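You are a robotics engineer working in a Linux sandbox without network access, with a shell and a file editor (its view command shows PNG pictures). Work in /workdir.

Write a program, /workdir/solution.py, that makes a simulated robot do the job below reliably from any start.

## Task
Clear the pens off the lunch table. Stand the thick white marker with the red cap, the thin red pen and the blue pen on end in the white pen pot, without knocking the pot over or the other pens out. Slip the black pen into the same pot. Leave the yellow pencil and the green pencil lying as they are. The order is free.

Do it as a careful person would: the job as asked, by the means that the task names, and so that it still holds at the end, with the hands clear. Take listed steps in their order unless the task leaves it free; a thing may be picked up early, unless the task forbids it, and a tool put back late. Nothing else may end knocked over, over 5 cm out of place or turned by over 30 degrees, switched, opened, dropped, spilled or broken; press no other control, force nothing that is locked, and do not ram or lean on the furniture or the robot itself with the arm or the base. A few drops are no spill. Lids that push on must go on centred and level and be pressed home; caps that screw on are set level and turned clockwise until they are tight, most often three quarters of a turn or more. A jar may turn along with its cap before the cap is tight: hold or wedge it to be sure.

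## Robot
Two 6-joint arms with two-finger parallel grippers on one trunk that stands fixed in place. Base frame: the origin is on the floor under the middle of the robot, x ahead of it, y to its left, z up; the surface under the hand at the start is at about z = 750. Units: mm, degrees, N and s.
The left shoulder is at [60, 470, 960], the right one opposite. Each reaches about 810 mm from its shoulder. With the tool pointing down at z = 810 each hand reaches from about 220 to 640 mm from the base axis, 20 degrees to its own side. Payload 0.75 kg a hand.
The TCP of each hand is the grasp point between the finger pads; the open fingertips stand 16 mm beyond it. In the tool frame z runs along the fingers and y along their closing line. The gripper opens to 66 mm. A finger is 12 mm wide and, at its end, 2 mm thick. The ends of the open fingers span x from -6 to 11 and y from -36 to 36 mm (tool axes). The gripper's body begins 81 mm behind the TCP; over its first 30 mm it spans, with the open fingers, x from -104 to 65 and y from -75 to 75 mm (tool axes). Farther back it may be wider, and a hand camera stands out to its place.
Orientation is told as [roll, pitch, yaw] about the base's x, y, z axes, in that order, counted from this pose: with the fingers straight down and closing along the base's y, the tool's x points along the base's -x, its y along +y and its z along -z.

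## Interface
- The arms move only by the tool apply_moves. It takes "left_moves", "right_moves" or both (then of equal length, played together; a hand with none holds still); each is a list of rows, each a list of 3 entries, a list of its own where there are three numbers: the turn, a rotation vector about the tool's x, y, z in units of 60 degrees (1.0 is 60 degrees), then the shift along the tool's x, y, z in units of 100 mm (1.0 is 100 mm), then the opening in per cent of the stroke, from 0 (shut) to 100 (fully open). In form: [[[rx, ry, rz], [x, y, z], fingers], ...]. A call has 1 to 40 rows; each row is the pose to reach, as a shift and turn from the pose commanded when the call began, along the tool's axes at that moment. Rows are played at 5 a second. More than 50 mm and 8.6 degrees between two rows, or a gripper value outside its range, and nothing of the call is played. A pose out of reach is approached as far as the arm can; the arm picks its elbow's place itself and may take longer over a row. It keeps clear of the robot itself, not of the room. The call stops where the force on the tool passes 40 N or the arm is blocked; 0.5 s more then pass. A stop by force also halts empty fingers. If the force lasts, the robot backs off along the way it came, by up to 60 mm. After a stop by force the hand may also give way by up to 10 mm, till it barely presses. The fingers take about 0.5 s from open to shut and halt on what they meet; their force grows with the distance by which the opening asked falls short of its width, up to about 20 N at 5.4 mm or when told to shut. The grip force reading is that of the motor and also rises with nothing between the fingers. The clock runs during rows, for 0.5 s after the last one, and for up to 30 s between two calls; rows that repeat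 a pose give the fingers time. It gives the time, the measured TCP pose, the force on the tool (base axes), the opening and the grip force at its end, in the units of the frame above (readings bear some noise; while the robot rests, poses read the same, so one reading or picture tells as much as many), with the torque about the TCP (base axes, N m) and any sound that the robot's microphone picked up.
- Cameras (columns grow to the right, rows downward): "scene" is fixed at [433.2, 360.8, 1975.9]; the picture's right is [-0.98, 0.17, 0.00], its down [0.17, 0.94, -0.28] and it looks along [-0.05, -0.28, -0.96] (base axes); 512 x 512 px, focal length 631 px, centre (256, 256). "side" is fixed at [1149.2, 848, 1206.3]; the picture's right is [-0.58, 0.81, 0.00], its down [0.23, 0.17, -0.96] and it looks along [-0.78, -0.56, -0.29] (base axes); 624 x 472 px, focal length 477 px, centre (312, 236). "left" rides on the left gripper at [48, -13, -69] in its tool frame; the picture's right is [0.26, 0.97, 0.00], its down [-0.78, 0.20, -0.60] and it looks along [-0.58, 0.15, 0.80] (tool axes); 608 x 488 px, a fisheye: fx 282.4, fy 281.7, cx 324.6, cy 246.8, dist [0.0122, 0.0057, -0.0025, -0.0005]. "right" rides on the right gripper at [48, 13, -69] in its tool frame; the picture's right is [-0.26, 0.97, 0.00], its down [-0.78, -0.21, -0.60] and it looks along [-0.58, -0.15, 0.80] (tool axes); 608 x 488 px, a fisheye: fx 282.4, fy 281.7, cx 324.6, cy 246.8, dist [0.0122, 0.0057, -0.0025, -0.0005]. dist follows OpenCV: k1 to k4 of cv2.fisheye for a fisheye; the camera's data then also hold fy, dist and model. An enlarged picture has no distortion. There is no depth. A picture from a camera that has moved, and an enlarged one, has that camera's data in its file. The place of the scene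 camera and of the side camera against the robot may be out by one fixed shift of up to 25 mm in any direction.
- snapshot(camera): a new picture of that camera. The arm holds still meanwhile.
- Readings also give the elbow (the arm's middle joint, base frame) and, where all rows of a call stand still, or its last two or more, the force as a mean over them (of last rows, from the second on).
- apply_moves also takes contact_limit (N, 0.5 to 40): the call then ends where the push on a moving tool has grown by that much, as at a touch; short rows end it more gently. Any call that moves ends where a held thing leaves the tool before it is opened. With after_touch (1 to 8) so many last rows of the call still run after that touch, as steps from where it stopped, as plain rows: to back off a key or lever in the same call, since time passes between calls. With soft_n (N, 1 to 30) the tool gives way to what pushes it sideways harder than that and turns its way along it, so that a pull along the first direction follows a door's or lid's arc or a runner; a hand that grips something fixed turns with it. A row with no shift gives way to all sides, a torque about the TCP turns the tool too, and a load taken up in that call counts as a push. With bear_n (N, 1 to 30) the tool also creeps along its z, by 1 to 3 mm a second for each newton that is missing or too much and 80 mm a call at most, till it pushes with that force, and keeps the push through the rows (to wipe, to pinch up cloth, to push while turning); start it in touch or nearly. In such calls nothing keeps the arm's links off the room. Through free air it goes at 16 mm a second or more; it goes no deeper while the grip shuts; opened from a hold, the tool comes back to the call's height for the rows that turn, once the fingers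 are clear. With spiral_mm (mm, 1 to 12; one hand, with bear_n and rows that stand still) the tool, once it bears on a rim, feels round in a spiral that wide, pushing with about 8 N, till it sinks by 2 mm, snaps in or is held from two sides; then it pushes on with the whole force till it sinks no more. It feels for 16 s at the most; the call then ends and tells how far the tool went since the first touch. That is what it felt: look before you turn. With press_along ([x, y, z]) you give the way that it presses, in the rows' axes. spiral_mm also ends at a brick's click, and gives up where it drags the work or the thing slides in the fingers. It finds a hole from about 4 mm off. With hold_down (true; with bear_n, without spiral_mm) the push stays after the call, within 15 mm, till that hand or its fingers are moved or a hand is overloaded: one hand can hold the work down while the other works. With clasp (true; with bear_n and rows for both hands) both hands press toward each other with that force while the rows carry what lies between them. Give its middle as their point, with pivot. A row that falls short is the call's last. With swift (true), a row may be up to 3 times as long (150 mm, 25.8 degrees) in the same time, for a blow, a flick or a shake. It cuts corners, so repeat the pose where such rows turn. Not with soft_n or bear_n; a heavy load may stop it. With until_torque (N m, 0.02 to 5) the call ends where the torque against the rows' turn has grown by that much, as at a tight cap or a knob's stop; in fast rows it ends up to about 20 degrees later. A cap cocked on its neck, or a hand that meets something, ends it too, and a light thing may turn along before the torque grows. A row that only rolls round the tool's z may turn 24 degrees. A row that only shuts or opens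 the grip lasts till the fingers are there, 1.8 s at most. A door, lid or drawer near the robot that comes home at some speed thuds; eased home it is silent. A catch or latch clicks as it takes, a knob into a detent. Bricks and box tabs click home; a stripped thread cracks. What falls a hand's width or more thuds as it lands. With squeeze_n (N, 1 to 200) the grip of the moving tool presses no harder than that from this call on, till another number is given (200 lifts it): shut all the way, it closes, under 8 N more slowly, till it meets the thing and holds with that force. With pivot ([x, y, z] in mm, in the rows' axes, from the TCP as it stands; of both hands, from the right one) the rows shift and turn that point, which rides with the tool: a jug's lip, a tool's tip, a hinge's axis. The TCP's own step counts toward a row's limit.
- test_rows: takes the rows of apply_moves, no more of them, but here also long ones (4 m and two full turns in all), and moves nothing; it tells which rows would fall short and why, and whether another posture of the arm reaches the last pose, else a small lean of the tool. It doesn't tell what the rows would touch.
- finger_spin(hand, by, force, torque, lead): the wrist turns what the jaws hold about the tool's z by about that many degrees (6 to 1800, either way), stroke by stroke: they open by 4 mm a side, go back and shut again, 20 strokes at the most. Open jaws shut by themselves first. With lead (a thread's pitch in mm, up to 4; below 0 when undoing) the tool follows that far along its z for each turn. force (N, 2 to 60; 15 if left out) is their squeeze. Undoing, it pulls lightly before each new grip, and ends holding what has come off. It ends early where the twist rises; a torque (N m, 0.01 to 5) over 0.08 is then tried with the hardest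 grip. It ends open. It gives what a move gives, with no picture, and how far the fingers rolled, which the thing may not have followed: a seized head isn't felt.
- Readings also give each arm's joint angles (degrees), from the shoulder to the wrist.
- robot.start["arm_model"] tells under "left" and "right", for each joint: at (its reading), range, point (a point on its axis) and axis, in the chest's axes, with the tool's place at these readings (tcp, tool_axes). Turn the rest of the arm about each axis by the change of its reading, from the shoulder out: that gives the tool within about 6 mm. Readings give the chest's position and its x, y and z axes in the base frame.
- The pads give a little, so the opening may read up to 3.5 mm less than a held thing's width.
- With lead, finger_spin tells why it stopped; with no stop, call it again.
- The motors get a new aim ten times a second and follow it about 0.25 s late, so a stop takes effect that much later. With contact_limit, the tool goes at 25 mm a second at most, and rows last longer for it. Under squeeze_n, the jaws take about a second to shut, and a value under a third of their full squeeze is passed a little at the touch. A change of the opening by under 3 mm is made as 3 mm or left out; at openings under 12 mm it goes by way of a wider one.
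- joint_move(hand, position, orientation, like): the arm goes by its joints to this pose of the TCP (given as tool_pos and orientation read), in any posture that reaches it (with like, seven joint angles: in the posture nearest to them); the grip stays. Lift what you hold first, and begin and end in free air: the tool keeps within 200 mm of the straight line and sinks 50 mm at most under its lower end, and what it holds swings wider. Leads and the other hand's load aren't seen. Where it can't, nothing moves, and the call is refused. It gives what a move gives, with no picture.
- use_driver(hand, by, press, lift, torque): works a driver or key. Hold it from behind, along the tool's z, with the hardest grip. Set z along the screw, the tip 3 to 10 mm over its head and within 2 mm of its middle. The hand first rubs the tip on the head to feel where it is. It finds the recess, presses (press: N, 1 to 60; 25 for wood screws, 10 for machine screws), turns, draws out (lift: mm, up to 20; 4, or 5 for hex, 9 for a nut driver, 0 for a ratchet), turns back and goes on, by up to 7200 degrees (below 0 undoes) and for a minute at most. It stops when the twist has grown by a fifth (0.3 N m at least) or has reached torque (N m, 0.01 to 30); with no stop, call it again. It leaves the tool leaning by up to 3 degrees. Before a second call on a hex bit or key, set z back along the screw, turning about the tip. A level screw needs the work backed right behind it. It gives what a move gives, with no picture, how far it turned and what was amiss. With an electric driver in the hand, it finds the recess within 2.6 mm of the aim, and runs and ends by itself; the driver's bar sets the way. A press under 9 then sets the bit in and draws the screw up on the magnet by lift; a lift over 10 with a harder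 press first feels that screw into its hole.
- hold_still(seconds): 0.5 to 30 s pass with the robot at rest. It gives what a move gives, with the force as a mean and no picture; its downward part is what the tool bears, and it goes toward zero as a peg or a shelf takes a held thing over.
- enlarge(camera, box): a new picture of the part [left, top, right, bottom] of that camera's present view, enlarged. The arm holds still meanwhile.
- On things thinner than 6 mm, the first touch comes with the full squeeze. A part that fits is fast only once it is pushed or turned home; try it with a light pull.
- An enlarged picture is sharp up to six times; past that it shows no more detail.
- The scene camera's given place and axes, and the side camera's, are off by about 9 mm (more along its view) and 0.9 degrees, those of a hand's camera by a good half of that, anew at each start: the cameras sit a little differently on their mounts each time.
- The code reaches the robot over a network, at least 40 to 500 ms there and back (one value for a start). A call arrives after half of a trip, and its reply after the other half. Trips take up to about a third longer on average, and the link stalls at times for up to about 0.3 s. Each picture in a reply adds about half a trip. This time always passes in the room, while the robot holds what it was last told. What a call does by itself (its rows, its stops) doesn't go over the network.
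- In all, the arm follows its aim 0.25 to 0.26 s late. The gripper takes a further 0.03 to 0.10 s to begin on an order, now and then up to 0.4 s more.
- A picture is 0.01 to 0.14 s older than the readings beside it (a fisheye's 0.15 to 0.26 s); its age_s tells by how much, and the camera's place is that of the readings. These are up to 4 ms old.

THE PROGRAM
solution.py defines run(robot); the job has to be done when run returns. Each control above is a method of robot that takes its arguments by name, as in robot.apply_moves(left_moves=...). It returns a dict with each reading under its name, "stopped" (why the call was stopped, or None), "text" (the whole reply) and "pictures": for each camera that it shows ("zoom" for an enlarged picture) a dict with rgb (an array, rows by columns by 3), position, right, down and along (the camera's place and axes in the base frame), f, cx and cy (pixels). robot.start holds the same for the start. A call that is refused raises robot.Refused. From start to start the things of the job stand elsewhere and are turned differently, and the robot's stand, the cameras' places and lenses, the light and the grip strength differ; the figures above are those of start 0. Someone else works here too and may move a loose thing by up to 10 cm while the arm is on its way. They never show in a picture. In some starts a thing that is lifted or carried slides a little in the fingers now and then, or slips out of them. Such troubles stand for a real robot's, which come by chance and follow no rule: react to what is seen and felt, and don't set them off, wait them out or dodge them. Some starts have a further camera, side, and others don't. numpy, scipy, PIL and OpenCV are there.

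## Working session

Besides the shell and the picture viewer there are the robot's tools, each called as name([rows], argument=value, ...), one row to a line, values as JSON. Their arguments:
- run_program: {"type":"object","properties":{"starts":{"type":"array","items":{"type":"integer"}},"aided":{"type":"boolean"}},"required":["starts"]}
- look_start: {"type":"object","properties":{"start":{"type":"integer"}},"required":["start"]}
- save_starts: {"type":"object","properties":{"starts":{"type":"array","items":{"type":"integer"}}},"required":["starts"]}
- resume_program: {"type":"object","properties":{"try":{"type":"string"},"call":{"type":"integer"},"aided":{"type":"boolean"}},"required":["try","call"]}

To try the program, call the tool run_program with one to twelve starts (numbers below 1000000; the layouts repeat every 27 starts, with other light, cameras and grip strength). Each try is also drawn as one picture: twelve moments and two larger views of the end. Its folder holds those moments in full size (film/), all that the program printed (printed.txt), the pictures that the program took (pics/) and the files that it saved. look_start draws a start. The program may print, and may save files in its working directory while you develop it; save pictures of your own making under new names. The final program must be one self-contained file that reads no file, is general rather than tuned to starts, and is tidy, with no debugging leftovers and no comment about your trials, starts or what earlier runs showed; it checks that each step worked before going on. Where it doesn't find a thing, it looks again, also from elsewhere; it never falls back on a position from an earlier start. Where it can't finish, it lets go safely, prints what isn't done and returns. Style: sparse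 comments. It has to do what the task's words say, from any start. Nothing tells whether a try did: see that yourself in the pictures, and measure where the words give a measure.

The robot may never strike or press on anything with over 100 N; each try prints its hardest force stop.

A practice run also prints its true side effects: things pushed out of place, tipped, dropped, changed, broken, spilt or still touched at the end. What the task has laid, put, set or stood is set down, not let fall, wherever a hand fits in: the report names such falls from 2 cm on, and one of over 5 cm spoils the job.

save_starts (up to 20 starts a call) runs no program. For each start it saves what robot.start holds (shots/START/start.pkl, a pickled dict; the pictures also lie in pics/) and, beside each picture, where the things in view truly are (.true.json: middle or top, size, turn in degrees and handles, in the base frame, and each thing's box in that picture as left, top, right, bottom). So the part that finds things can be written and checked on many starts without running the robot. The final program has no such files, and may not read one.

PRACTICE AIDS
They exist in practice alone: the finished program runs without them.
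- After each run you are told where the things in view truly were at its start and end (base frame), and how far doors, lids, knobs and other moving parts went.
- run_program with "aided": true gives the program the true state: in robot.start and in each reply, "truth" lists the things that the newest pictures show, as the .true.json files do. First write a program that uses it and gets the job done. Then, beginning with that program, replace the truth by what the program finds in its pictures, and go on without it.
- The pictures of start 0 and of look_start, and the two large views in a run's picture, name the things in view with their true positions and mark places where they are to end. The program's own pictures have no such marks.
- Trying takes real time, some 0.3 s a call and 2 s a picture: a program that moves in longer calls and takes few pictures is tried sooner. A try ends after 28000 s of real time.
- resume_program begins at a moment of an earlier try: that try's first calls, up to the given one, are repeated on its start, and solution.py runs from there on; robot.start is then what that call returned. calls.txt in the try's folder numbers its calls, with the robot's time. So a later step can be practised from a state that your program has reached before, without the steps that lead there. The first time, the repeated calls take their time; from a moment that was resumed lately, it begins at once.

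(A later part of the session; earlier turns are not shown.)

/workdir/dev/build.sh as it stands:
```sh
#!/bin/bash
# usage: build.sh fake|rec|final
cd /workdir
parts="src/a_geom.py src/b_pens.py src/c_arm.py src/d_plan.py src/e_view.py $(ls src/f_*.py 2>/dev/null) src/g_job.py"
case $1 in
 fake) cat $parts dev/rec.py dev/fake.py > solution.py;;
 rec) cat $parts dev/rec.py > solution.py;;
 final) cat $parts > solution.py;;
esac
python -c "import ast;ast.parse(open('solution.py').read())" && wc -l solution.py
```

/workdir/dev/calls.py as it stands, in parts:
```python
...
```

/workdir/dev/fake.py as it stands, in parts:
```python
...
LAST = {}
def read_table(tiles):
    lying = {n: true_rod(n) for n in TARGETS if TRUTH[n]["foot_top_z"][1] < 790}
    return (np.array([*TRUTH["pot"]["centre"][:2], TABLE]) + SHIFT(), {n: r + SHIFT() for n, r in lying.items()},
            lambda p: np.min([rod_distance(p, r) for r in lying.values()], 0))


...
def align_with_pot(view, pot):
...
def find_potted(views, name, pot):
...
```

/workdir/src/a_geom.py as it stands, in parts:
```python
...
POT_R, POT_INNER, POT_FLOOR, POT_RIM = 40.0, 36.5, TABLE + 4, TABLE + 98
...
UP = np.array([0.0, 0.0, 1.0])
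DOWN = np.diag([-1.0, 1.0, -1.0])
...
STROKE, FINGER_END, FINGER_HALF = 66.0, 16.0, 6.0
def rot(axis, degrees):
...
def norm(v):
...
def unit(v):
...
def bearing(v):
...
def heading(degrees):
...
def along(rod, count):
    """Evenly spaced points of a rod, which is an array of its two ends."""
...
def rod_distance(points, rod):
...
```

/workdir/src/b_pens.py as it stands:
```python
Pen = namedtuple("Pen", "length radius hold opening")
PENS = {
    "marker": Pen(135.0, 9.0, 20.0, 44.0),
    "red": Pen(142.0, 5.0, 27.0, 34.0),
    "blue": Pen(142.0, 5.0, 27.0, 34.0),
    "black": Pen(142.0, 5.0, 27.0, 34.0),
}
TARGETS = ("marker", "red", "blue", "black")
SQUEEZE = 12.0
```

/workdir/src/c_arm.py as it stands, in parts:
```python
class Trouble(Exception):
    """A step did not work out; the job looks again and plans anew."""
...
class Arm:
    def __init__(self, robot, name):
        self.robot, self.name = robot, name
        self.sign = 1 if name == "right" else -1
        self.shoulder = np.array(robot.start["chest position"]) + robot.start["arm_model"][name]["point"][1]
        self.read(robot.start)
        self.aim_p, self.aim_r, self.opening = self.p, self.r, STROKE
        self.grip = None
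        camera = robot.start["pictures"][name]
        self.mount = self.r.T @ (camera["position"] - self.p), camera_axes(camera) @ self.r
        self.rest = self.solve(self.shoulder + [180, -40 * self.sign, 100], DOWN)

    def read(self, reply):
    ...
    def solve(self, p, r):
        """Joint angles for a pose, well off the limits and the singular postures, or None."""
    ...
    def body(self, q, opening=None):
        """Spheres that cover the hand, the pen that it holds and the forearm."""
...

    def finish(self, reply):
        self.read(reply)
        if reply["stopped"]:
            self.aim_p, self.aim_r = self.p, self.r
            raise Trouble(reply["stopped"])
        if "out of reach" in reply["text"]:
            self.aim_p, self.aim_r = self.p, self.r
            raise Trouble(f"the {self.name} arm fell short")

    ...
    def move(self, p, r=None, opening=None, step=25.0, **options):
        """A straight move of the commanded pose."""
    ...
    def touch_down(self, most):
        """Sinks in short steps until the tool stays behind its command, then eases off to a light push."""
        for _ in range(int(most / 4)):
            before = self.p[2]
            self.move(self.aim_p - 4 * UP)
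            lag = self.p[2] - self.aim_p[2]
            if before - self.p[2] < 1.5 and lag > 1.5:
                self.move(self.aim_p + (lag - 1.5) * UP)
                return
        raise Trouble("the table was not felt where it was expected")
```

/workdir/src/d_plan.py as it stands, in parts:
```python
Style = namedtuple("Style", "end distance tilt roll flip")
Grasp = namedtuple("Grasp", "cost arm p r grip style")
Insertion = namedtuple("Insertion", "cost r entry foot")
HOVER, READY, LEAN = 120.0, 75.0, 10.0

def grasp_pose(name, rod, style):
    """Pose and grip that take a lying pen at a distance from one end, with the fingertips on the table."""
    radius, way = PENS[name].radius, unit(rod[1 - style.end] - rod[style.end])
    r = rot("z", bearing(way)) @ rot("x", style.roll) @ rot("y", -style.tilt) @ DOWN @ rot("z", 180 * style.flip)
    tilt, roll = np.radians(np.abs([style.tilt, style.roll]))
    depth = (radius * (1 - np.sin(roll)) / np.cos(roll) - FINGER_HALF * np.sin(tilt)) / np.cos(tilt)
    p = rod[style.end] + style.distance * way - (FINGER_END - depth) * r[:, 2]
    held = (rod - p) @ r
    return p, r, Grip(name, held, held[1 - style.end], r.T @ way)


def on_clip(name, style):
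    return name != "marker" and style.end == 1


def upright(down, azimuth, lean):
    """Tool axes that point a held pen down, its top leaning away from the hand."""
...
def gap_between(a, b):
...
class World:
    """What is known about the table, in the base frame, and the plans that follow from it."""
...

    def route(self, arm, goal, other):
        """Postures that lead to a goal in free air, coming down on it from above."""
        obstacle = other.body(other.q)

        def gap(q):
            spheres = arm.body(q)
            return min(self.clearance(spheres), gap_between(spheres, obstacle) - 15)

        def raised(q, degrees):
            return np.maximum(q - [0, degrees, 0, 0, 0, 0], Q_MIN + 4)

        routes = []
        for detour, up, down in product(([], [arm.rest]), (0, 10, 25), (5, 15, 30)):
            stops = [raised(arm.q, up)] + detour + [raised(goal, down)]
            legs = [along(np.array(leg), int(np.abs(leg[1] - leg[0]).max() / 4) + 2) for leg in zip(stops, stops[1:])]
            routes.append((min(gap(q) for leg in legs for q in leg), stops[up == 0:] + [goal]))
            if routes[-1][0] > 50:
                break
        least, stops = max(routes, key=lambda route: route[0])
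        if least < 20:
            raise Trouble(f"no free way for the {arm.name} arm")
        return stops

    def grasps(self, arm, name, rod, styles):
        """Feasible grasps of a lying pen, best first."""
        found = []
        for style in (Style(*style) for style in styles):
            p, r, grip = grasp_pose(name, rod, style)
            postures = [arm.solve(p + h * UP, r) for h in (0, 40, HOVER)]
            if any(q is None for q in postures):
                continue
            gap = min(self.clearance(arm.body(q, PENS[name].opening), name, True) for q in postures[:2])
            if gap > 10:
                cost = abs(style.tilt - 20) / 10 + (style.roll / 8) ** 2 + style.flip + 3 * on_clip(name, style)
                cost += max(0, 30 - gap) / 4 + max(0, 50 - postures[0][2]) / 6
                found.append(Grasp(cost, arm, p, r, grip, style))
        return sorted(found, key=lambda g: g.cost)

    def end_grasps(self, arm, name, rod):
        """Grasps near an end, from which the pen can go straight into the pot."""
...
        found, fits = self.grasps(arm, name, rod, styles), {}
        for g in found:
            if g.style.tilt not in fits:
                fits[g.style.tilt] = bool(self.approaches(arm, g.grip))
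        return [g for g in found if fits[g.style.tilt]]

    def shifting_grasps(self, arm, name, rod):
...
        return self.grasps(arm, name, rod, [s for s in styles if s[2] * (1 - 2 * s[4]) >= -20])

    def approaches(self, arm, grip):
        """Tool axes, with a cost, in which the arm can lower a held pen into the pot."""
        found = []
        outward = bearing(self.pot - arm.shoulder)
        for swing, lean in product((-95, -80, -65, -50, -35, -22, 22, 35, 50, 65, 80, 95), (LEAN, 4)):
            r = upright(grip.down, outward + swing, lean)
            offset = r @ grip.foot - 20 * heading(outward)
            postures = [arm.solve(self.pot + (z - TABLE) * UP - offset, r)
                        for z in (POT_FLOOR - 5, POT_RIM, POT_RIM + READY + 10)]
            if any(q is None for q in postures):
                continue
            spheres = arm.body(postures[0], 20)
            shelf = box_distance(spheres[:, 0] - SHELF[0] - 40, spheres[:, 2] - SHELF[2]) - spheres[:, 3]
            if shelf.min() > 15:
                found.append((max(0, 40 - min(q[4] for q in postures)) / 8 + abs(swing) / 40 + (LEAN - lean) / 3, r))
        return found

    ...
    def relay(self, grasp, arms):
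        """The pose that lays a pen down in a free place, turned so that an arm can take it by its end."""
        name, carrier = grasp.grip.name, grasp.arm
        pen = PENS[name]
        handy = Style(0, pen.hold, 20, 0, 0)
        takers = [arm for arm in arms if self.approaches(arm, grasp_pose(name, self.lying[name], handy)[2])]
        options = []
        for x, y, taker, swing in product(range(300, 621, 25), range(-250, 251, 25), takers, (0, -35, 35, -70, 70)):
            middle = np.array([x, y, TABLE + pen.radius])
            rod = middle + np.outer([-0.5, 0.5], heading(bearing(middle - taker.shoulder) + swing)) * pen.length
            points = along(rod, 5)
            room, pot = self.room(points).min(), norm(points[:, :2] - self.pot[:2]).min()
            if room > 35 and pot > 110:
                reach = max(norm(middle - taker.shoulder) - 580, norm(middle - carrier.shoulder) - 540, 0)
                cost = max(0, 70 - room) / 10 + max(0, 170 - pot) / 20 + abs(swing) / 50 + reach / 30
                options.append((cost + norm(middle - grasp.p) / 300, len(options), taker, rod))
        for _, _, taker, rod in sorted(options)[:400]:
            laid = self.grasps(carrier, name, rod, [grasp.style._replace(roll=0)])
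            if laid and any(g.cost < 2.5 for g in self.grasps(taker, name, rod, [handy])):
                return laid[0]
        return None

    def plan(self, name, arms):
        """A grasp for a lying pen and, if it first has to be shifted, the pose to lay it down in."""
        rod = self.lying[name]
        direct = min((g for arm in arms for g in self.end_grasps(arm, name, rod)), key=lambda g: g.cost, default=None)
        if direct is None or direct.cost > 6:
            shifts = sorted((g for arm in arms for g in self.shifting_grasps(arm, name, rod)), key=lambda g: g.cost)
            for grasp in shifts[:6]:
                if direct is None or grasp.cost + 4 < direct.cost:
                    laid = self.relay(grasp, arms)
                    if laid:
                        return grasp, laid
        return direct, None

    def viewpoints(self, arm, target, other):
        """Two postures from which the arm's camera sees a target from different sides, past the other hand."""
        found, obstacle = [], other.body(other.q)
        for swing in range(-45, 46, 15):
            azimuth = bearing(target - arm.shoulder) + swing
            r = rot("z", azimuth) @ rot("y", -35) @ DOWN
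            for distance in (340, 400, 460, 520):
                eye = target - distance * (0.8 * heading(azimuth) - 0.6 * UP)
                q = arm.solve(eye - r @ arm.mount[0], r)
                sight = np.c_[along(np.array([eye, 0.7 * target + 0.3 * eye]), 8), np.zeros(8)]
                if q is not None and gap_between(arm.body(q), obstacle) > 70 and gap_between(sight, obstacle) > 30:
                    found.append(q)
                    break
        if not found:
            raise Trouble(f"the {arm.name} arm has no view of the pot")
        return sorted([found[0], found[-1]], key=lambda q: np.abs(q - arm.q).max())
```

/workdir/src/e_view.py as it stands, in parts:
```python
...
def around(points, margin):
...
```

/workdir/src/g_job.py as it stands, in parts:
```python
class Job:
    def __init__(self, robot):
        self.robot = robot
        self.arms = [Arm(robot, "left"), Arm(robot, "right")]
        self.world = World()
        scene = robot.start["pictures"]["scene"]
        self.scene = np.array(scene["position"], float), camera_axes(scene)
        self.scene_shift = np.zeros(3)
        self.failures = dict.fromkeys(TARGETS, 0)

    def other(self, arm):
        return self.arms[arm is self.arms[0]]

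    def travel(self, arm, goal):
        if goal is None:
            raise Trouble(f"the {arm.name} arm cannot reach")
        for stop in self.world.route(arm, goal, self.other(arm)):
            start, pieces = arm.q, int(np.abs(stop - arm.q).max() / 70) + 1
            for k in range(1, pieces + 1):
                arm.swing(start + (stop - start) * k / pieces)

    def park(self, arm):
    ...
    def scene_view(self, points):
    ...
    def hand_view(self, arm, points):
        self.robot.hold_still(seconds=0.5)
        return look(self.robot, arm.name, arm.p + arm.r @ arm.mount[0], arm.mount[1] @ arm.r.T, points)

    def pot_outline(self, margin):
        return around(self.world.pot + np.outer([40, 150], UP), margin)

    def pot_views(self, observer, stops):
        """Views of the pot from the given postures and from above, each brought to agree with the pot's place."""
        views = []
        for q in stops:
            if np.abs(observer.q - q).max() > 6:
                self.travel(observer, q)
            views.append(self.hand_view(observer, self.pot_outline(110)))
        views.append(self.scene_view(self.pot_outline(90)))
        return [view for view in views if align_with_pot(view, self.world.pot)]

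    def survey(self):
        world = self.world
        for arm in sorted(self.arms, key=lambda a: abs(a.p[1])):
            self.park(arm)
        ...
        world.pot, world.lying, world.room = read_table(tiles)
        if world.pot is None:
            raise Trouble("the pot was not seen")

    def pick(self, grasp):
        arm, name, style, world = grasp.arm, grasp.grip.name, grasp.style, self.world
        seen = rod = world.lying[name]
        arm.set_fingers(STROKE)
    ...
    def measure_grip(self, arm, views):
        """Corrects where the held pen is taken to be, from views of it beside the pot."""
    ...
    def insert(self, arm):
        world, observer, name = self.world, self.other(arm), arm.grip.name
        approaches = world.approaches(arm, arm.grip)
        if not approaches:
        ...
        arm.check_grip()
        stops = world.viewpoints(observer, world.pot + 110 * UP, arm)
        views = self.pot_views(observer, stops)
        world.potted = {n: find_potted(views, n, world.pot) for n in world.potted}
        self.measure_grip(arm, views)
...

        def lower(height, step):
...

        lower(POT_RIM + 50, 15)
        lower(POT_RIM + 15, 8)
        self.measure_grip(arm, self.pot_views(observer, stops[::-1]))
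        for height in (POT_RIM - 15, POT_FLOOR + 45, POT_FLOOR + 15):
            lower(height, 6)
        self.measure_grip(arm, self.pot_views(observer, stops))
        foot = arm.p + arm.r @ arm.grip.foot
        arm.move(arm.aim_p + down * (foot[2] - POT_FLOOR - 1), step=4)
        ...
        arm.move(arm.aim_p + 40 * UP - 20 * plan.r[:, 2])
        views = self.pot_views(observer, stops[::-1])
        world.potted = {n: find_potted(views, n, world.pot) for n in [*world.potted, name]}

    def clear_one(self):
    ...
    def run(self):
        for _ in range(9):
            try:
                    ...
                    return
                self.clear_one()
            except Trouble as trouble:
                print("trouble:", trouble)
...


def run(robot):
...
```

View /workdir/dev/m0.png

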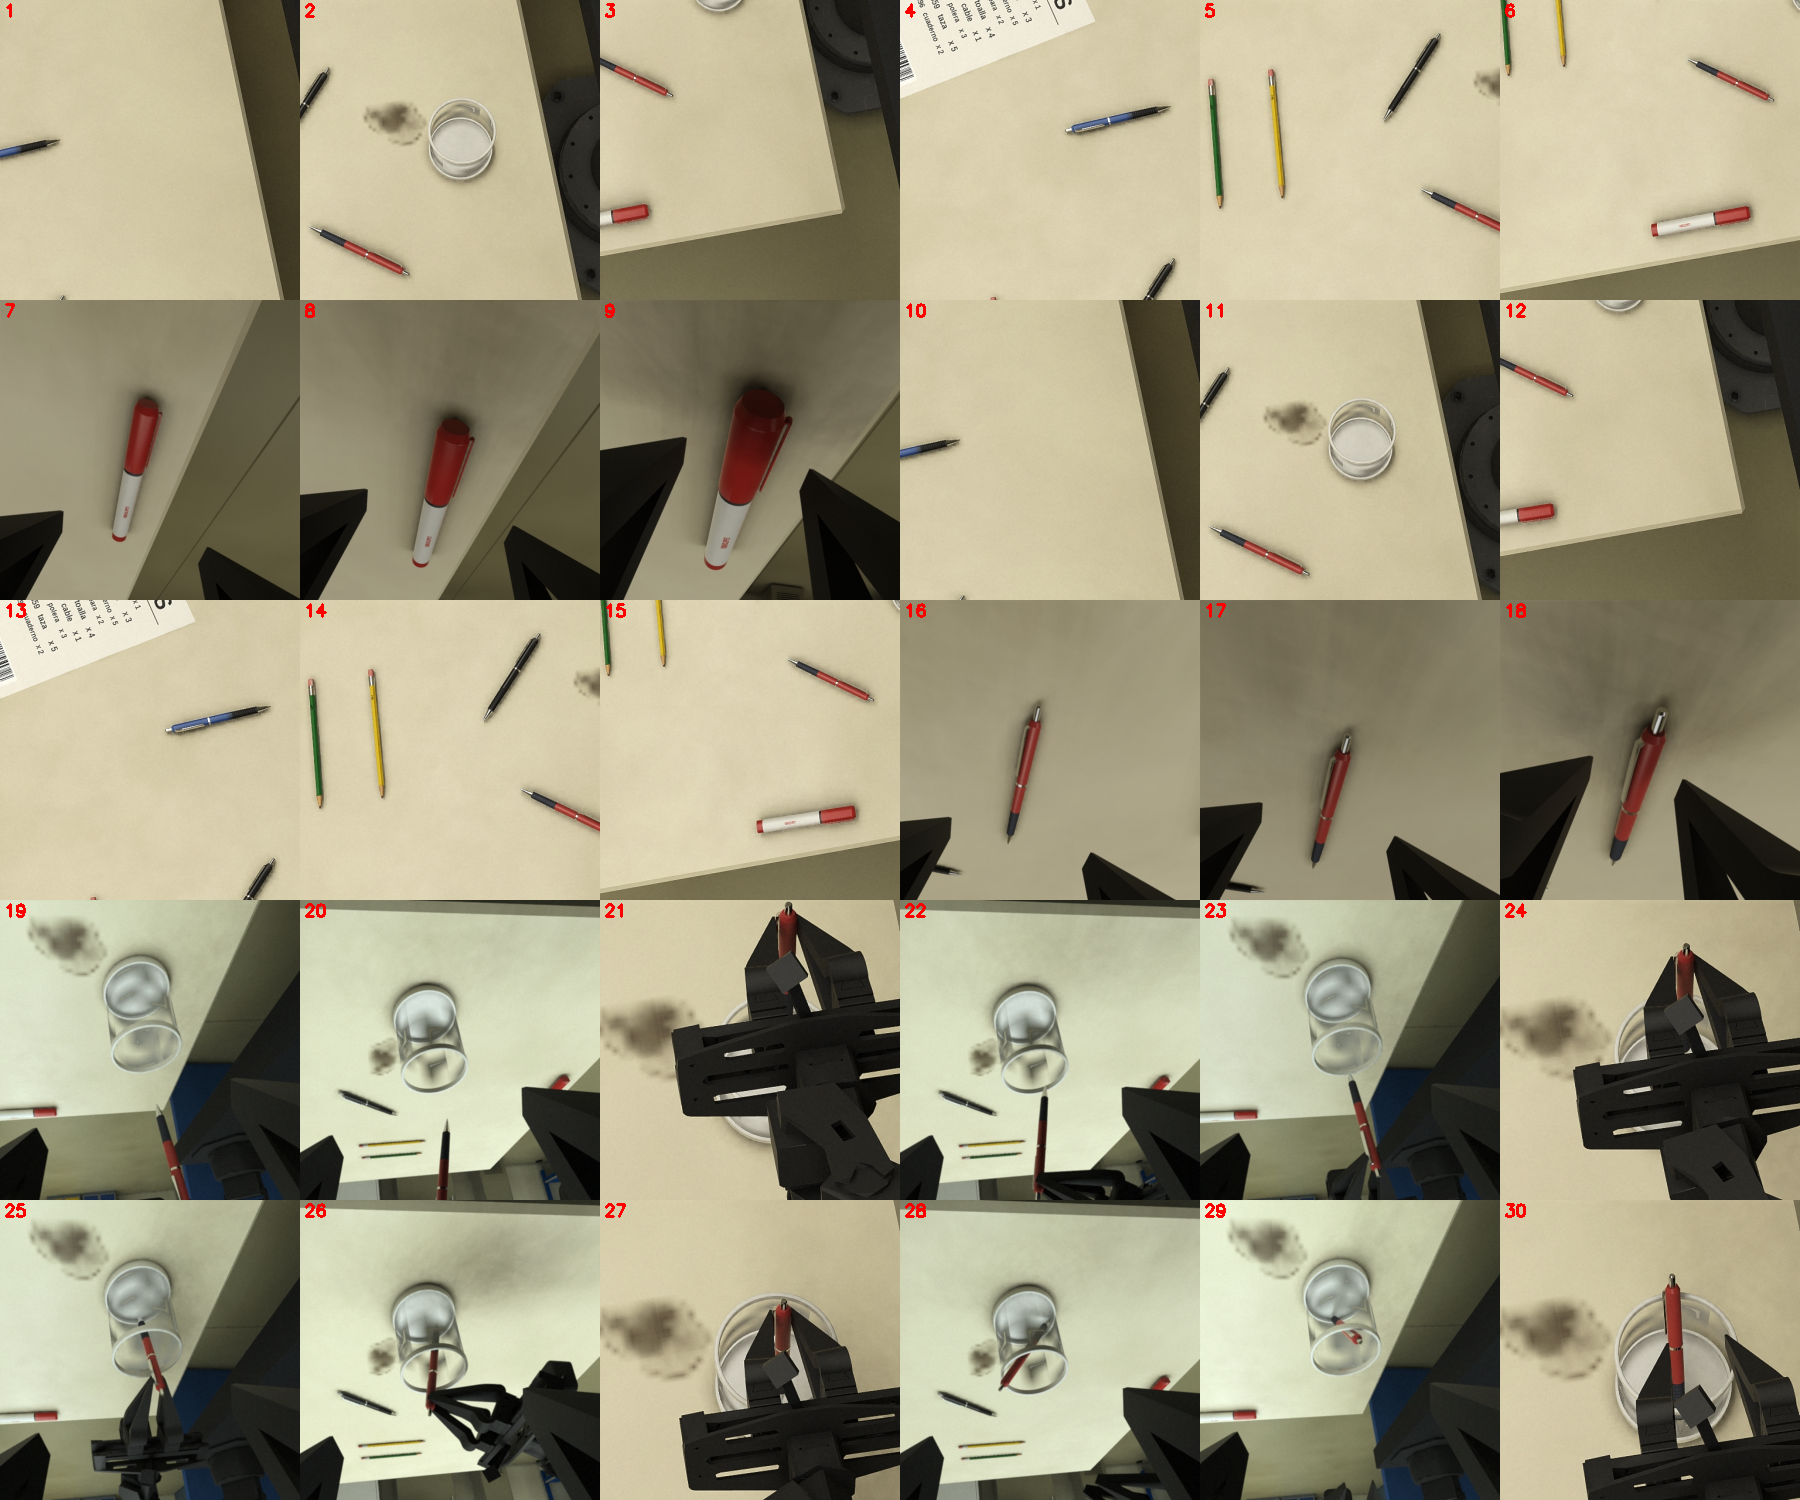

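```bash
cd /workdir; python - <<'E'
def sub(f,*pairs):
    s=open(f).read()
    for a,b in pairs:
        assert a in s,(f,a)
        s=s.replace(a,b)
    open(f,'w').write(s)
sub('src/d_plan.py',
('"end distance tilt roll flip"','"end spot tilt roll"'),
('HOVER, READY, LEAN = 120.0, 75.0, 10.0','HOVER, READY, LEAN = 120.0, 65.0, 12.0'),
('"""Pose and grip that take a lying pen at a distance from one end, with the fingertips on the table."""','"""Pose and grip that take a lying pen at a spot, the hand leaning to one end, the fingertips on the table."""'),
(' @ DOWN @ rot("z", 180 * style.flip)',' @ DOWN'),
('p = rod[style.end] + style.distance * way - (FINGER_END','p = rod[0] + style.spot * unit(rod[1] - rod[0]) - (FINGER_END'),
('''def on_clip(name, style):
    return name != "marker" and style.end == 1


''',''),
('+ style.flip + 3 * on_clip(name, style)','+ 9 * (style.spot > CLIP_FROM)'),
('''        styles = product((0, 1), [PENS[name].hold], (20, 10, 28, 0, 36), (0, -8, 8, -15, 15, -22, 22), [0])
        found, fits = self.grasps(arm, name, rod, styles), {}
''','''        ends = [(0, PENS[name].hold), (1, PENS[name].length - PENS[name].hold)]
        styles = [(*end, tilt, roll) for end, tilt, roll in product(ends, (20, 10, 28, 0, 36), ROLLS)]
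        found, fits = self.grasps(arm, name, rod, styles), {}
'''),
('''        styles = product((0, 1), (55, 30), (10, 20, 0, -10, -20, 30, -30, 38, 45), (0, -8, 8, -15, 15, -22, 22, -28, 28), (0, 1))
        return self.grasps(arm, name, rod, [s for s in styles if s[2] * (1 - 2 * s[4]) >= -20])
''','''        return self.grasps(arm, name, rod, product((0, 1), (60, 30, 112), (20, 10, 30, 0, 38, 45, -10, -20), ROLLS))
'''),
('Style(0, pen.hold, 20, 0, 0)','Style(0, pen.hold, 20, 0)'),
('direct.cost > 6','direct.cost > 5'),
('grasp.cost + 4 < direct.cost','grasp.cost + 3 < direct.cost'),
('HOVER, READY, LEAN = 120.0, 65.0, 12.0\n','HOVER, READY, LEAN = 120.0, 65.0, 12.0\nROLLS = (0, -8, 8, -15, 15, -22, 22, -28, 28)\n'),
('(LEAN, 4))','(LEAN, 5))'),
('def route(self, arm, goal, other):','def route(self, arm, goal):'),
('obstacle = other.body(other.q)\n\n        def gap','obstacle = arm.partner.body(arm.partner.q)\n\n        def gap'),
)
s=open('src/d_plan.py').read()
s=s[:s.index('    def viewpoints')]+'''    def viewpoints(self, arm):
        """Two postures from which the arm's camera sees the pot from different sides, with the table behind it."""
        found, obstacle, target = [], arm.partner.body(arm.partner.q), self.pot + 110 * UP
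        for swing in range(-60, 61, 15):
            azimuth = bearing(target - arm.shoulder) + swing
            behind = self.pot + np.outer([100, 160, 220, 280], heading(azimuth))
            for distance, steep in ((340, 45), (380, 40), (430, 36), (500, 32)):
                r = rot("z", azimuth) @ rot("y", steep - 72) @ DOWN
                eye = target - distance * rot("z", azimuth) @ rot("y", steep)[:, 0]
                q = arm.solve(eye - r @ arm.mount[0], r)
                sight = np.c_[along(np.array([eye, 0.8 * target + 0.2 * eye]), 10), np.zeros(10)]
                if q is not None and gap_between(arm.body(q), obstacle) > 60 and gap_between(sight, obstacle) > 30:
                    found.append((np.sum(self.room(behind) < 1) / 2 + distance / 100, azimuth, q))
                    break
        if not found:
            raise Trouble(f"the {arm.name} arm has no view of the pot")
        pair = min(product(found, found), key=lambda p: p[0][0] + 1.2 * p[1][0] - min(abs(p[0][1] - p[1][1]), 60) / 10)
        return [q for _, _, q in pair]


'''
open('src/d_plan.py','w').write(s)
sub('src/b_pens.py',('SQUEEZE = 12.0','CLIP_FROM, SQUEEZE = 75.0, 12.0'))
sub('src/c_arm.py',
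('        self.grip = None\n        camera','        self.grip = self.partner = None\n        camera'),
('''    def finish(self, reply):
        self.read(reply)
''','''    def finish(self, reply):
        self.read(reply)
        self.partner.read(reply)
'''),
('self.move(self.aim_p + (lag - 1.5) * UP)','self.move(self.aim_p + (lag + 0.5) * UP)'),
('then eases off to a light push','then eases off'),
)
sub('src/g_job.py',
('''        self.world = World()
''','''        self.arms[0].partner, self.arms[1].partner = self.arms[::-1]
        self.world = World()
'''),
('''    def other(self, arm):
        return self.arms[arm is self.arms[0]]

''',''),
('self.world.route(arm, goal, self.other(arm))','self.world.route(arm, goal)'),
('        self.robot.hold_still(seconds=0.5)\n','        arm.finish(self.robot.hold_still(seconds=0.5))\n'),
('''    def pot_views(self, observer, stops):
        """Views of the pot from the given postures and from above, each brought to agree with the pot's place."""
        views = []
        for q in stops:
            if np.abs(observer.q - q).max() > 6:
                self.travel(observer, q)
            views.append(self.hand_view(observer, self.pot_outline(110)))
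        views.append(self.scene_view(self.pot_outline(90)))
        return [view for view in views if align_with_pot(view, self.world.pot)]
''','''    def pot_view(self, observer, posture=None):
        """A view of the pot, brought to agree with the pot's place."""
        if posture is not None:
            self.travel(observer, posture)
        view = self.hand_view(observer, self.pot_outline(110))
        if not align_with_pot(view, self.world.pot):
            raise Trouble("the pot is not where it was seen")
        return view
'''),
('self.world.pot + np.outer([40, 150], UP)','self.world.pot + np.outer([40, 170], UP)'),
('''            raise Trouble("the pot was not seen")
''','''            raise Trouble("the pot was not seen")
        self.top_view = self.scene_view(around(world.pot + 80 * UP, 110))
        align_with_pot(self.top_view, world.pot)
        world.potted = {n: find_potted([self.top_view], n, world.pot) for n in TARGETS if n not in world.lying}
'''),
('world, observer, name = self.world, self.other(arm), arm.grip.name','world, observer, name = self.world, arm.partner, arm.grip.name'),
('''        stops = world.viewpoints(observer, world.pot + 110 * UP, arm)
        views = self.pot_views(observer, stops)
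''','''        views = [self.pot_view(observer, posture) for posture in world.viewpoints(observer)]
'''),
('''        self.measure_grip(arm, self.pot_views(observer, stops[::-1]))
''','''        self.measure_grip(arm, [self.pot_view(observer)])
'''),
('''        self.measure_grip(arm, self.pot_views(observer, stops))
''','''        self.measure_grip(arm, [self.pot_view(observer)])
'''),
('''        views = self.pot_views(observer, stops[::-1])
        world.potted = {n: find_potted(views, n, world.pot) for n in [*world.potted, name]}
''',''),
('lower(POT_RIM + 50, 15)','lower(POT_RIM + 52, 15)'),
('''                    return
                self.clear_one()''','''                    for posture in self.world.viewpoints(self.arms[0]):
                        view = self.pot_view(self.arms[0], posture)
                    self.park(self.arms[0])
                    return
                self.clear_one()'''),
('range(9)','range(13)'),
)
sub('dev/fake.py',('lambda p: np.min([rod_distance(p, r) for r in lying.values()], 0))','lambda p: np.minimum(np.min([rod_distance(p, r) for r in lying.values()] + [np.full(len(p), 500)], 0), np.minimum(p[:, 0] - 290, 420 - p[:, 1])))'))
E
python dev/plantest.py; dev/build.sh fake
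```

```text
 0 | l (0, 20, 20, 0) 0.0 | RELAY l (1, 60, 20, 0) 0.0 | RELAY r (1, 60, 30, 0) 1.7 | r (0, 27, 20, 0) 0.0 0.8
 1 | RELAY l (1, 60, 20, 0) 0.0 | l (0, 27, 20, 0) 0.0 | r (0, 27, 20, 0) 0.0 | RELAY r (1, 60, 20, 15) 3.5 1.0
 2 | l (0, 20, 0, 0) 2.0 | l (0, 27, 0, 0) 2.0 | RELAY r (1, 60, 30, 28) 15.3 | RELAY r (0, 60, 20, 0) 0.0 0.6
 3 | l (0, 20, 10, 0) 1.0 | l (0, 27, 20, 0) 0.0 | r (0, 27, 20, 0) 0.0 | r (0, 27, 20, 0) 0.0 0.2
 4 | l (0, 20, 0, 0) 2.0 | l (0, 27, 36, 8) 7.0 | RELAY r (1, 60, 30, 8) 2.0 | l (0, 27, 10, 0) 1.0 0.7
 5 | l (0, 20, 20, 0) 0.7 | l (0, 27, 20, 0) 0.0 | r (0, 27, 10, 0) 1.0 | r (0, 27, 10, 0) 1.0 0.2
 6 | RELAY l (1, 60, 20, 0) 0.0 | RELAY l (0, 30, 45, 0) 6.9 | r (0, 27, 20, 0) 0.0 | r (0, 27, 20, -8) 1.0 0.7
 7 | RELAY l (1, 60, 30, 8) 3.3 | l (0, 27, 0, 15) 5.8 | r (0, 27, 20, 0) 0.0 | r (0, 27, 10, 0) 1.0 0.6
 8 | l (0, 20, 20, 0) 0.2 | RELAY l (1, 60, 30, 0) 1.2 | r (0, 27, 20, 0) 0.0 | r (0, 27, 20, 0) 1.0 0.4
 9 | l (0, 20, 0, 0) 2.9 | l (0, 27, 10, -8) 2.7 | RELAY r (1, 60, 30, 0) 1.0 | r (0, 27, 20, 0) 0.0 0.5
10 | l (0, 20, 20, 0) 0.0 | l (0, 27, 0, 0) 2.5 | RELAY r (1, 60, 38, -8) 4.5 | RELAY r (1, 60, 20, 0) 0.0 0.6
11 | l (0, 20, 20, 0) 0.0 | RELAY l (1, 60, 30, 0) 1.4 | l (0, 27, 20, 0) 0.0 | RELAY r (0, 60, 20, 0) 0.0 0.7
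12 | l (0, 20, 10, 0) 1.0 | r (0, 27, 20, 0) 0.0 | RELAY r (1, 60, 20, -22) 7.9 | r (0, 27, 20, 0) 0.0 0.3
13 | l (0, 20, 20, 0) 0.0 | l (0, 27, 0, 0) 2.0 | r (0, 27, 20, -22) 7.8 | r (0, 27, 20, 0) 0.0 0.3
14 | l (0, 20, 10, 0) 1.0 | l (0, 27, 20, 0) 1.6 | r (0, 27, 20, 0) 0.0 | r (0, 27, 20, 0) 0.0 0.2
15 | l (0, 20, 10, 0) 1.0 | l (0, 27, 20, 0) 0.0 | r (0, 27, 10, -8) 2.0 | r (0, 27, 10, 0) 1.0 0.2
16 | l (0, 20, 10, 0) 1.0 | l (0, 27, 10, -8) 2.6 | l (0, 27, 20, 0) 0.0 | l (0, 27, 36, 0) 4.7 0.3
17 | l (0, 20, 20, 0) 0.4 | RELAY l (1, 60, 38, -8) 4.3 | r (0, 27, 20, -8) 1.7 | r (0, 27, 20, 0) 0.0 0.4
18 | l (0, 20, 20, 0) 0.0 | RELAY l (1, 60, 20, 0) 0.0 | RELAY r (1, 60, 20, 0) 0.0 | r (0, 27, 0, 0) 2.0 1.0
19 | l (0, 20, 20, 0) 0.0 | l (0, 27, 28, -8) 1.8 | r (0, 27, 10, -15) 5.1 | r (0, 27, 0, 0) 2.0 0.3
20 | l (0, 20, 20, 8) 1.0 | RELAY l (1, 60, 20, 0) 0.3 | RELAY l (0, 60, 30, 0) 2.4 | RELAY r (1, 60, 20, 0) 0.0 0.8
21 | l (0, 20, 20, 0) 0.0 | RELAY l (1, 60, 38, -8) 4.8 | r (0, 27, 20, 0) 0.0 | r (0, 27, 20, 0) 0.0 0.4
22 | l (0, 20, 20, 0) 0.0 | l (0, 27, 0, -15) 6.6 | RELAY r (1, 30, 20, 0) 0.0 | RELAY r (1, 60, 20, 8) 1.0 0.9
23 | l (0, 20, 20, 0) 0.0 | RELAY r (1, 60, 20, -8) 1.0 | RELAY r (1, 60, 20, 0) 0.0 | r (0, 27, 20, 0) 0.0 0.9
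24 | l (0, 20, 10, -8) 2.0 | l (0, 27, 20, 0) 0.0 | l (0, 27, 20, 0) 0.0 | RELAY r (1, 60, 20, 0) 0.0 0.4
25 | l (0, 20, 10, 0) 1.0 | RELAY l (1, 30, 20, 0) 0.0 | RELAY r (1, 60, 20, 0) 0.0 | r (0, 27, 20, 0) 2.4 0.8
26 | RELAY l (1, 60, 20, -22) 7.6 | l (0, 27, 20, -8) 1.0 | RELAY r (1, 60, 30, 15) 5.6 | r (0, 27, 20, 0) 0.0 0.7
751 solution.py
```

run_program(starts=[6,2,20,12], aided=true)

```text
start 6: the program ran to its end; ended at 335 s after 306 calls; force stops 0; side effects: none; picture: runs/009_start6/film.png
truly, at the start (base frame, mm): marker pen middle [638.0, 299.0, 759.0], turned -18.0 degrees; pot of pens top [507.0, 61.0, 754.0], turned 28.0 degrees; pen middle [609.0, 39.0, 755.0], turned 100.0 degrees; pen middle [636.0, -188.0, 755.0], turned -97.0 degrees; pen middle [447.0, -117.0, 755.0], turned -95.0 degrees; pen pot middle [507.0, 61.0, 799.0], turned 28.0 degrees
truly, at the end (base frame, mm): marker pen middle [521.0, 63.0, 819.0], turned 166.0 degrees; pot of pens top [507.0, 61.0, 754.0], turned 28.0 degrees; pen middle [526.0, 46.0, 821.0], turned -15.0 degrees; pen middle [497.0, 73.0, 815.0], turned 61.0 degrees; pen middle [494.0, 62.0, 814.0], turned 115.0 degrees; pen pot middle [507.0, 61.0, 799.0], turned 28.0 degrees; paper cup middle [450.0, -800.0, 806.0], turned 90.0 degrees
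red left (0, 30, 45, 0) relay
trouble: stopped in row 8 (left hand): the held thing left the tool; the commanded pose is now the measured one
black right (0, 27.0, 20, 0) direct
trouble: the black pen is not where it was seen
marker left (0, 20.0, 20, 0) direct
blue right (0, 27.0, 20, -8) direct
red left (0, 27.0, 36, 0) direct
black right (0, 27.0, 20, 0) direct
calls 306 pictures 85 t [334.7]

start 2: the program ran to its end; ended at 445 s after 411 calls; force stops 1, the hardest at 40 N; side effects: none; picture: runs/009_start2/film.png
truly, at the start (base frame, mm): marker pen middle [581.0, 393.0, 759.0], turned -36.0 degrees; pot of pens top [649.0, 145.0, 754.0], turned -177.0 degrees; pen middle [523.0, 251.0, 755.0], turned -13.0 degrees; pen middle [453.0, -210.0, 755.0], turned 149.0 degrees; pen middle [630.0, -64.0, 755.0], turned -20.0 degrees; pen pot middle [649.0, 145.0, 799.0], turned -177.0 degrees
truly, at the end (base frame, mm): marker pen middle [632.0, 142.0, 818.0], turned 83.0 degrees; pot of pens top [649.0, 145.0, 754.0], turned -177.0 degrees; pen middle [652.0, 132.0, 813.0], turned -14.0 degrees; pen middle [646.0, 142.0, 815.0], turned -99.0 degrees; pen middle [659.0, 143.0, 823.0], turned -96.0 degrees; pen pot middle [649.0, 145.0, 799.0], turned -177.0 degrees; paper cup middle [500.0, -750.0, 806.0], turned 90.0 degrees
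red left (0, 27.0, 0, 0) direct
marker left (0, 20.0, 20, 0) direct
blue right (0, 60, 20, 0) relay
blue left (0, 27.0, 20, 0) direct
black right (1, 60, 30, 28) relay
trouble: stopped in row 1 (right hand): the held thing left the tool; the commanded pose is now the measured one
black right (1, 60, 30, 28) relay
trouble: stopped in row 3 (right hand): the held thing left the tool; the commanded pose is now the measured one
black right (1, 112, 20, 28) relay
trouble: stopped in row 1 (right hand): the force on the tool passed its limit at 40 N (the readings are from after the stop); the commanded pose is now the measured one
black right (1, 112, 20, 28) relay
black left (0, 27.0, 20, 0) direct
calls 411 pictures 115 t [445.2]

start 20: the program ran to its end; ended at 429 s after 391 calls; force stops 0; side effects: none; picture: runs/009_start20/film.png
truly, at the start (base frame, mm): marker pen middle [418.0, 270.0, 759.0], turned 176.0 degrees; pot of pens top [457.0, 149.0, 754.0], turned -70.0 degrees; pen middle [604.0, 164.0, 755.0], turned -35.0 degrees; pen middle [544.0, -270.0, 755.0], turned 25.0 degrees; pen middle [549.0, -11.0, 755.0], turned 108.0 degrees; pen pot middle [457.0, 149.0, 799.0], turned -70.0 degrees
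truly, at the end (base frame, mm): marker pen middle [439.0, 134.0, 822.0], turned 109.0 degrees; pot of pens top [457.0, 149.0, 754.0], turned -70.0 degrees; pen middle [455.0, 142.0, 812.0], turned -96.0 degrees; pen middle [465.0, 141.0, 814.0], turned -102.0 degrees; pen middle [460.0, 164.0, 815.0], turned 10.0 degrees; pen pot middle [457.0, 149.0, 799.0], turned -70.0 degrees; paper cup middle [550.0, -700.0, 806.0], turned 90.0 degrees
marker left (0, 20.0, 36, 8) direct
trouble: the marker pen is not where it was seen
red left (1, 30, 30, 0) relay
black left (0, 60, 30, 0) relay
red left (0, 27.0, 20, 0) direct
blue right (1, 60, 20, 0) relay
blue left (0, 27.0, 20, 0) direct
black left (0, 27.0, 20, 0) direct
marker left (0, 20.0, 20, 15) direct
calls 391 pictures 104 t [429.2]

start 12: the program ran to its end; ended at 468 s after 376 calls; force stops 0; side effects: none; picture: runs/009_start12/film.png
truly, at the start (base frame, mm): marker pen middle [421.0, 140.0, 759.0], turned -12.0 degrees; pot of pens top [586.0, -19.0, 754.0], turned 34.0 degrees; pen middle [473.0, -9.0, 755.0], turned -114.0 degrees; pen middle [568.0, -293.0, 755.0], turned 173.0 degrees; pen middle [655.0, -177.0, 755.0], turned 100.0 degrees; pen pot middle [586.0, -19.0, 799.0], turned 34.0 degrees
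truly, at the end (base frame, mm): marker pen middle [564.0, -33.0, 821.0], turned -30.0 degrees; pot of pens top [582.0, -22.0, 754.0], turned 35.0 degrees; pen middle [587.0, -16.0, 813.0], turned 80.0 degrees; pen middle [579.0, -8.0, 817.0], turned 92.0 degrees; pen middle [601.0, -16.0, 816.0], turned 91.0 degrees; pen pot middle [582.0, -22.0, 799.0], turned 35.0 degrees
red right (0, 27.0, 20, 0) direct
trouble: stopped in row 8 (right hand): the held thing left the tool; the commanded pose is now the measured one
black right (1, 60, 20, -22) relay
trouble: stopped in row 7 (right hand): the held thing left the tool; the commanded pose is now the measured one
marker left (0, 20.0, 10, 0) direct
trouble: the grip missed the marker pen
blue right (0, 27.0, 20, 0) direct
red right (0, 27.0, 20, 0) direct
black right (1, 60, 20, -22) relay
marker left (0, 20.0, 10, 0) direct
black right (0, 27.0, 20, 0) direct
calls 376 pictures 105 t [468.1]
```

```bash
cd /workdir; cat > dev/stops.py <<'E'
import sys,pickle,subprocess,numpy as np
for d in sys.argv[1:]:
    L=pickle.load(open(d+'/log.pkl','rb'));name=None
    for e in L:
        if e['kind']=='find_lying': name=e['arguments'][1]
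        if e['kind']=='call' and e['reply'].get('stopped'):
            print('==',d,name);sys.stdout.flush()
            subprocess.run(f"python dev/calls.py {d} {e['n']-5} {e['n']} {name} | grep -v 'find_\\|pic' | cut -c1-190",shell=True)
E
python dev/stops.py runs/009_start6 runs/009_start12 runs/009_start2 | sed 's/stopped in row/row/'
```

```text
== runs/009_start6 red
25 21.5 apply l [597.6, 92.4, 766.6] F [-21, 11, 12] w 34.4 gf 1.1  red[609, 39, 755][750, 760]y100
26 22.4 apply l [599.0, 92.1, 766.5] F [-21, 12, 14] w 34.5 gf 1.6  red[609, 39, 755][750, 760]y100
27 23.2 apply l [599.4, 92.0, 766.4] F [-23, 14, 18] w 34.8 gf 2.4  red[609, 39, 755][750, 760]y100
28 24.1 apply l [599.7, 91.7, 766.4] F [1, 2, 9] w 34.6 gf 1.7  red[609, 39, 755][750, 760]y100
29 27.6 apply l [598.4, 89.3, 766.4] F [9, -2, 8] w 8.1 gf 19.4  red[610, 38, 755][750, 760]y99
30 30.4 apply l [592.9, 93.6, 837.0] F [1, -1, 0] w 0.0 gf 12.6 row 8 (left hand): the held thing left the tool;  red[601, 49, 755][750, 760]y98
== runs/009_start12 red
24 24.1 apply r [451.8, -54.4, 772.4] F [1, 0, 8] w 33.9 gf 0.1  red[473, -9, 755][750, 760]y-114
25 25.1 apply r [452.1, -54.4, 772.3] F [-2, -4, 14] w 34.3 gf 1.0  red[473, -9, 755][750, 760]y-114
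26 26.1 apply r [452.1, -54.5, 772.1] F [2, 1, 19] w 34.7 gf 1.7  red[473, -9, 755][750, 760]y-114
27 27.1 apply r [452.0, -54.6, 772.2] F [-6, -7, 14] w 34.3 gf 1.1  red[473, -9, 755][750, 760]y-114
28 30.6 apply r [446.8, -50.7, 771.6] F [-6, -3, 9] w 8.2 gf 23.0  red[460, 0, 755][747, 763]y-108
29 33.5 apply r [446.1, -58.1, 852.7] F [2, 2, 1] w 0.0 gf 11.7 row 8 (right hand): the held thing left the tool; red[461, -18, 754][747, 762]y-105
== runs/009_start12 black
55 60.8 apply r [646.9, -173.4, 778.4] F [-23, -10, 15] w 33.5 gf 2.3  black[655, -177, 755][750, 760]y100
56 61.8 apply r [647.9, -172.7, 778.3] F [-12, -7, 17] w 33.9 gf 2.9  black[655, -177, 755][750, 760]y100
57 62.9 apply r [647.9, -172.8, 778.2] F [4, 1, 11] w 33.9 gf 3.2  black[655, -177, 755][750, 760]y100
58 65.9 apply r [647.9, -173.4, 775.1] F [-24, -9, 7] w 9.0 gf 18.7  black[655, -176, 755][748, 761]y108
59 68.5 apply r [641.2, -176.6, 827.0] F [5, 2, 0] w 0.0 gf 10.5 row 7 (right hand): the held thing left the tool; black[645, -178, 755][750, 760]y111
== runs/009_start2 black
231 256.4 apply r [627.9, -72.8, 774.4] F [-27, -22, 14] w 33.9 gf 0.5  black[630, -64, 755][750, 760]y-20
232 257.3 apply r [628.5, -72.3, 774.3] F [-22, -16, 16] w 34.1 gf 0.5  black[630, -64, 755][750, 760]y-20
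233 258.2 apply r [628.5, -72.2, 774.3] F [-22, -17, 12] w 33.9 gf 0.8  black[630, -64, 755][750, 760]y-20
234 261.2 apply r [630.6, -72.1, 773.0] F [13, 11, -1] w 0.0 gf 25.9 row 1 (right hand): the held thing left the tool; black[631, -62, 755][749, 762]y-19
== runs/009_start2 black
260 285.3 apply r [628.9, -67.7, 774.1] F [-20, -15, 12] w 33.3 gf 0.7  black[632, -58, 756][748, 764]y-19
261 286.4 apply r [629.9, -66.3, 774.1] F [-19, -14, 14] w 33.3 gf 1.1  black[632, -58, 756][748, 764]y-19
262 287.3 apply r [630.9, -65.9, 774.2] F [-13, -9, 14] w 33.3 gf 0.6  black[632, -58, 756][748, 764]y-19
263 288.2 apply r [630.8, -66.0, 774.1] F [-20, -17, 11] w 33.0 gf 0.0  black[632, -58, 756][748, 764]y-19
264 290.7 apply r [630.7, -66.3, 770.9] F [-17, -16, 8] w 7.7 gf 18.2  black[632, -59, 756][748, 764]y-19
265 292.3 apply r [628.4, -72.4, 776.7] F [13, 11, 0] w 0.0 gf 26.1 row 3 (right hand): the held thing left the tool; black[640, -32, 755][750, 760]y-14
== runs/009_start2 black
288 313.9 apply r [590.8, -30.5, 780.6] F [-2, -2, 5] w 48.3 gf 0.0  black[640, -32, 755][750, 760]y-14
291 316.4 apply r [591.4, -28.8, 772.4] F [-10, -9, 10] w 33.4 gf 0.1  black[640, -32, 755][750, 760]y-14
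292 317.3 apply r [591.6, -28.7, 772.3] F [-26, -22, 15] w 33.4 gf 0.5  black[640, -32, 755][750, 760]y-14
293 318.3 apply r [591.9, -28.3, 772.4] F [-4, -2, 2] w 33.4 gf 0.1 row 1 (right hand): the force on the tool passed  black[640, -32, 755][750, 760]y-14
```

```bash
cd /workdir; cat > dev/moves.py <<'E'
import sys,pickle,numpy as np
# things that moved while no hand was near, and every pot move
for d in sys.argv[1:]:
    L=[e for e in pickle.load(open(d+'/log.pkl','rb')) if e['kind']=='call'];prev=None;hands=None;t=0
    for e in L:
        r=e['reply']
        if 't' in r: hands=[np.array(r[h+'_tool_pos']) for h in('left','right')];t=r['t']
        if prev and hands:
            for n,x in e['truth'].items():
                if n in prev:
                    a,b=np.array(prev[n]['centre']),np.array(x['centre']);m=np.linalg.norm(a-b);near=min(np.linalg.norm(h-c) for h in hands for c in (a,b))
                    if (n=='pot' and m>1.5) or (m>12 and near>95): print(d[5:],'call',e['n'],'t',t,e['method'],n,a,prev[n]['yaw'],'->',b,x['yaw'],'hand at',round(near))
        prev=e['truth']
E
python dev/moves.py runs/009_*; python dev/calls.py runs/009_start12 80 92 marker | grep -v 'find_\|pic' | cut -c1-170
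```

```text
009_start12 call 29 t 33.5 apply_moves red [460.   0. 755.] -108.0 -> [461. -18. 754.] -105.0 hand at 108
009_start12 call 349 t 437.4 apply_moves pot [586. -19. 799.] 34.0 -> [582. -22. 799.] 35.0 hand at 138
009_start6 call 53 t 50.8 hold_still black [521. -92. 755.] -83.0 -> [536. -86. 755.] -81.0 hand at 113
81 91.4 apply l [372.8, 151.2, 787.6] F [3, -2, 6] w 44.1 gf 0.1  marker[421, 140, 759][750, 768]y-12
84 94.2 apply l [372.8, 151.4, 773.6] F [2, 0, 5] w 44.1 gf 0.1  marker[421, 140, 759][750, 768]y-12
85 95.2 apply l [372.9, 151.1, 769.6] F [1, -1, 5] w 44.1 gf 0.1  marker[421, 140, 759][750, 768]y-12
86 96.2 apply l [372.7, 151.3, 767.1] F [-2, 2, 11] w 44.1 gf 0.2  marker[421, 140, 759][750, 768]y-12
87 97.2 apply l [372.9, 151.1, 767.1] F [-1, 0, 19] w 44.9 gf 2.4  marker[421, 140, 759][750, 768]y-12
88 98.2 apply l [372.8, 151.2, 767.0] F [-1, 0, 11] w 44.5 gf 1.2  marker[421, 140, 759][750, 768]y-12
89 104.0 apply l [375.3, 160.6, 766.5] F [-7, 14, 16] w 22.6 gf 7.1  marker[421, 140, 759][750, 768]y-12
90 106.3 apply l [375.0, 160.9, 766.7] F [-2, 5, 1] w 65.9 gf 0.0  marker[420, 137, 759][750, 768]y-12
91 108.1 apply l [370.1, 166.9, 856.2] F [-1, 0, -8] w 65.9 gf 0.0  marker[420, 137, 759][750, 768]y-12
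92 109.1 apply r [239.0, -509.9, 1058.5] F [-2, 1, 0] w 65.9 gf 0.0  marker[420, 137, 759][750, 768]y-12
```

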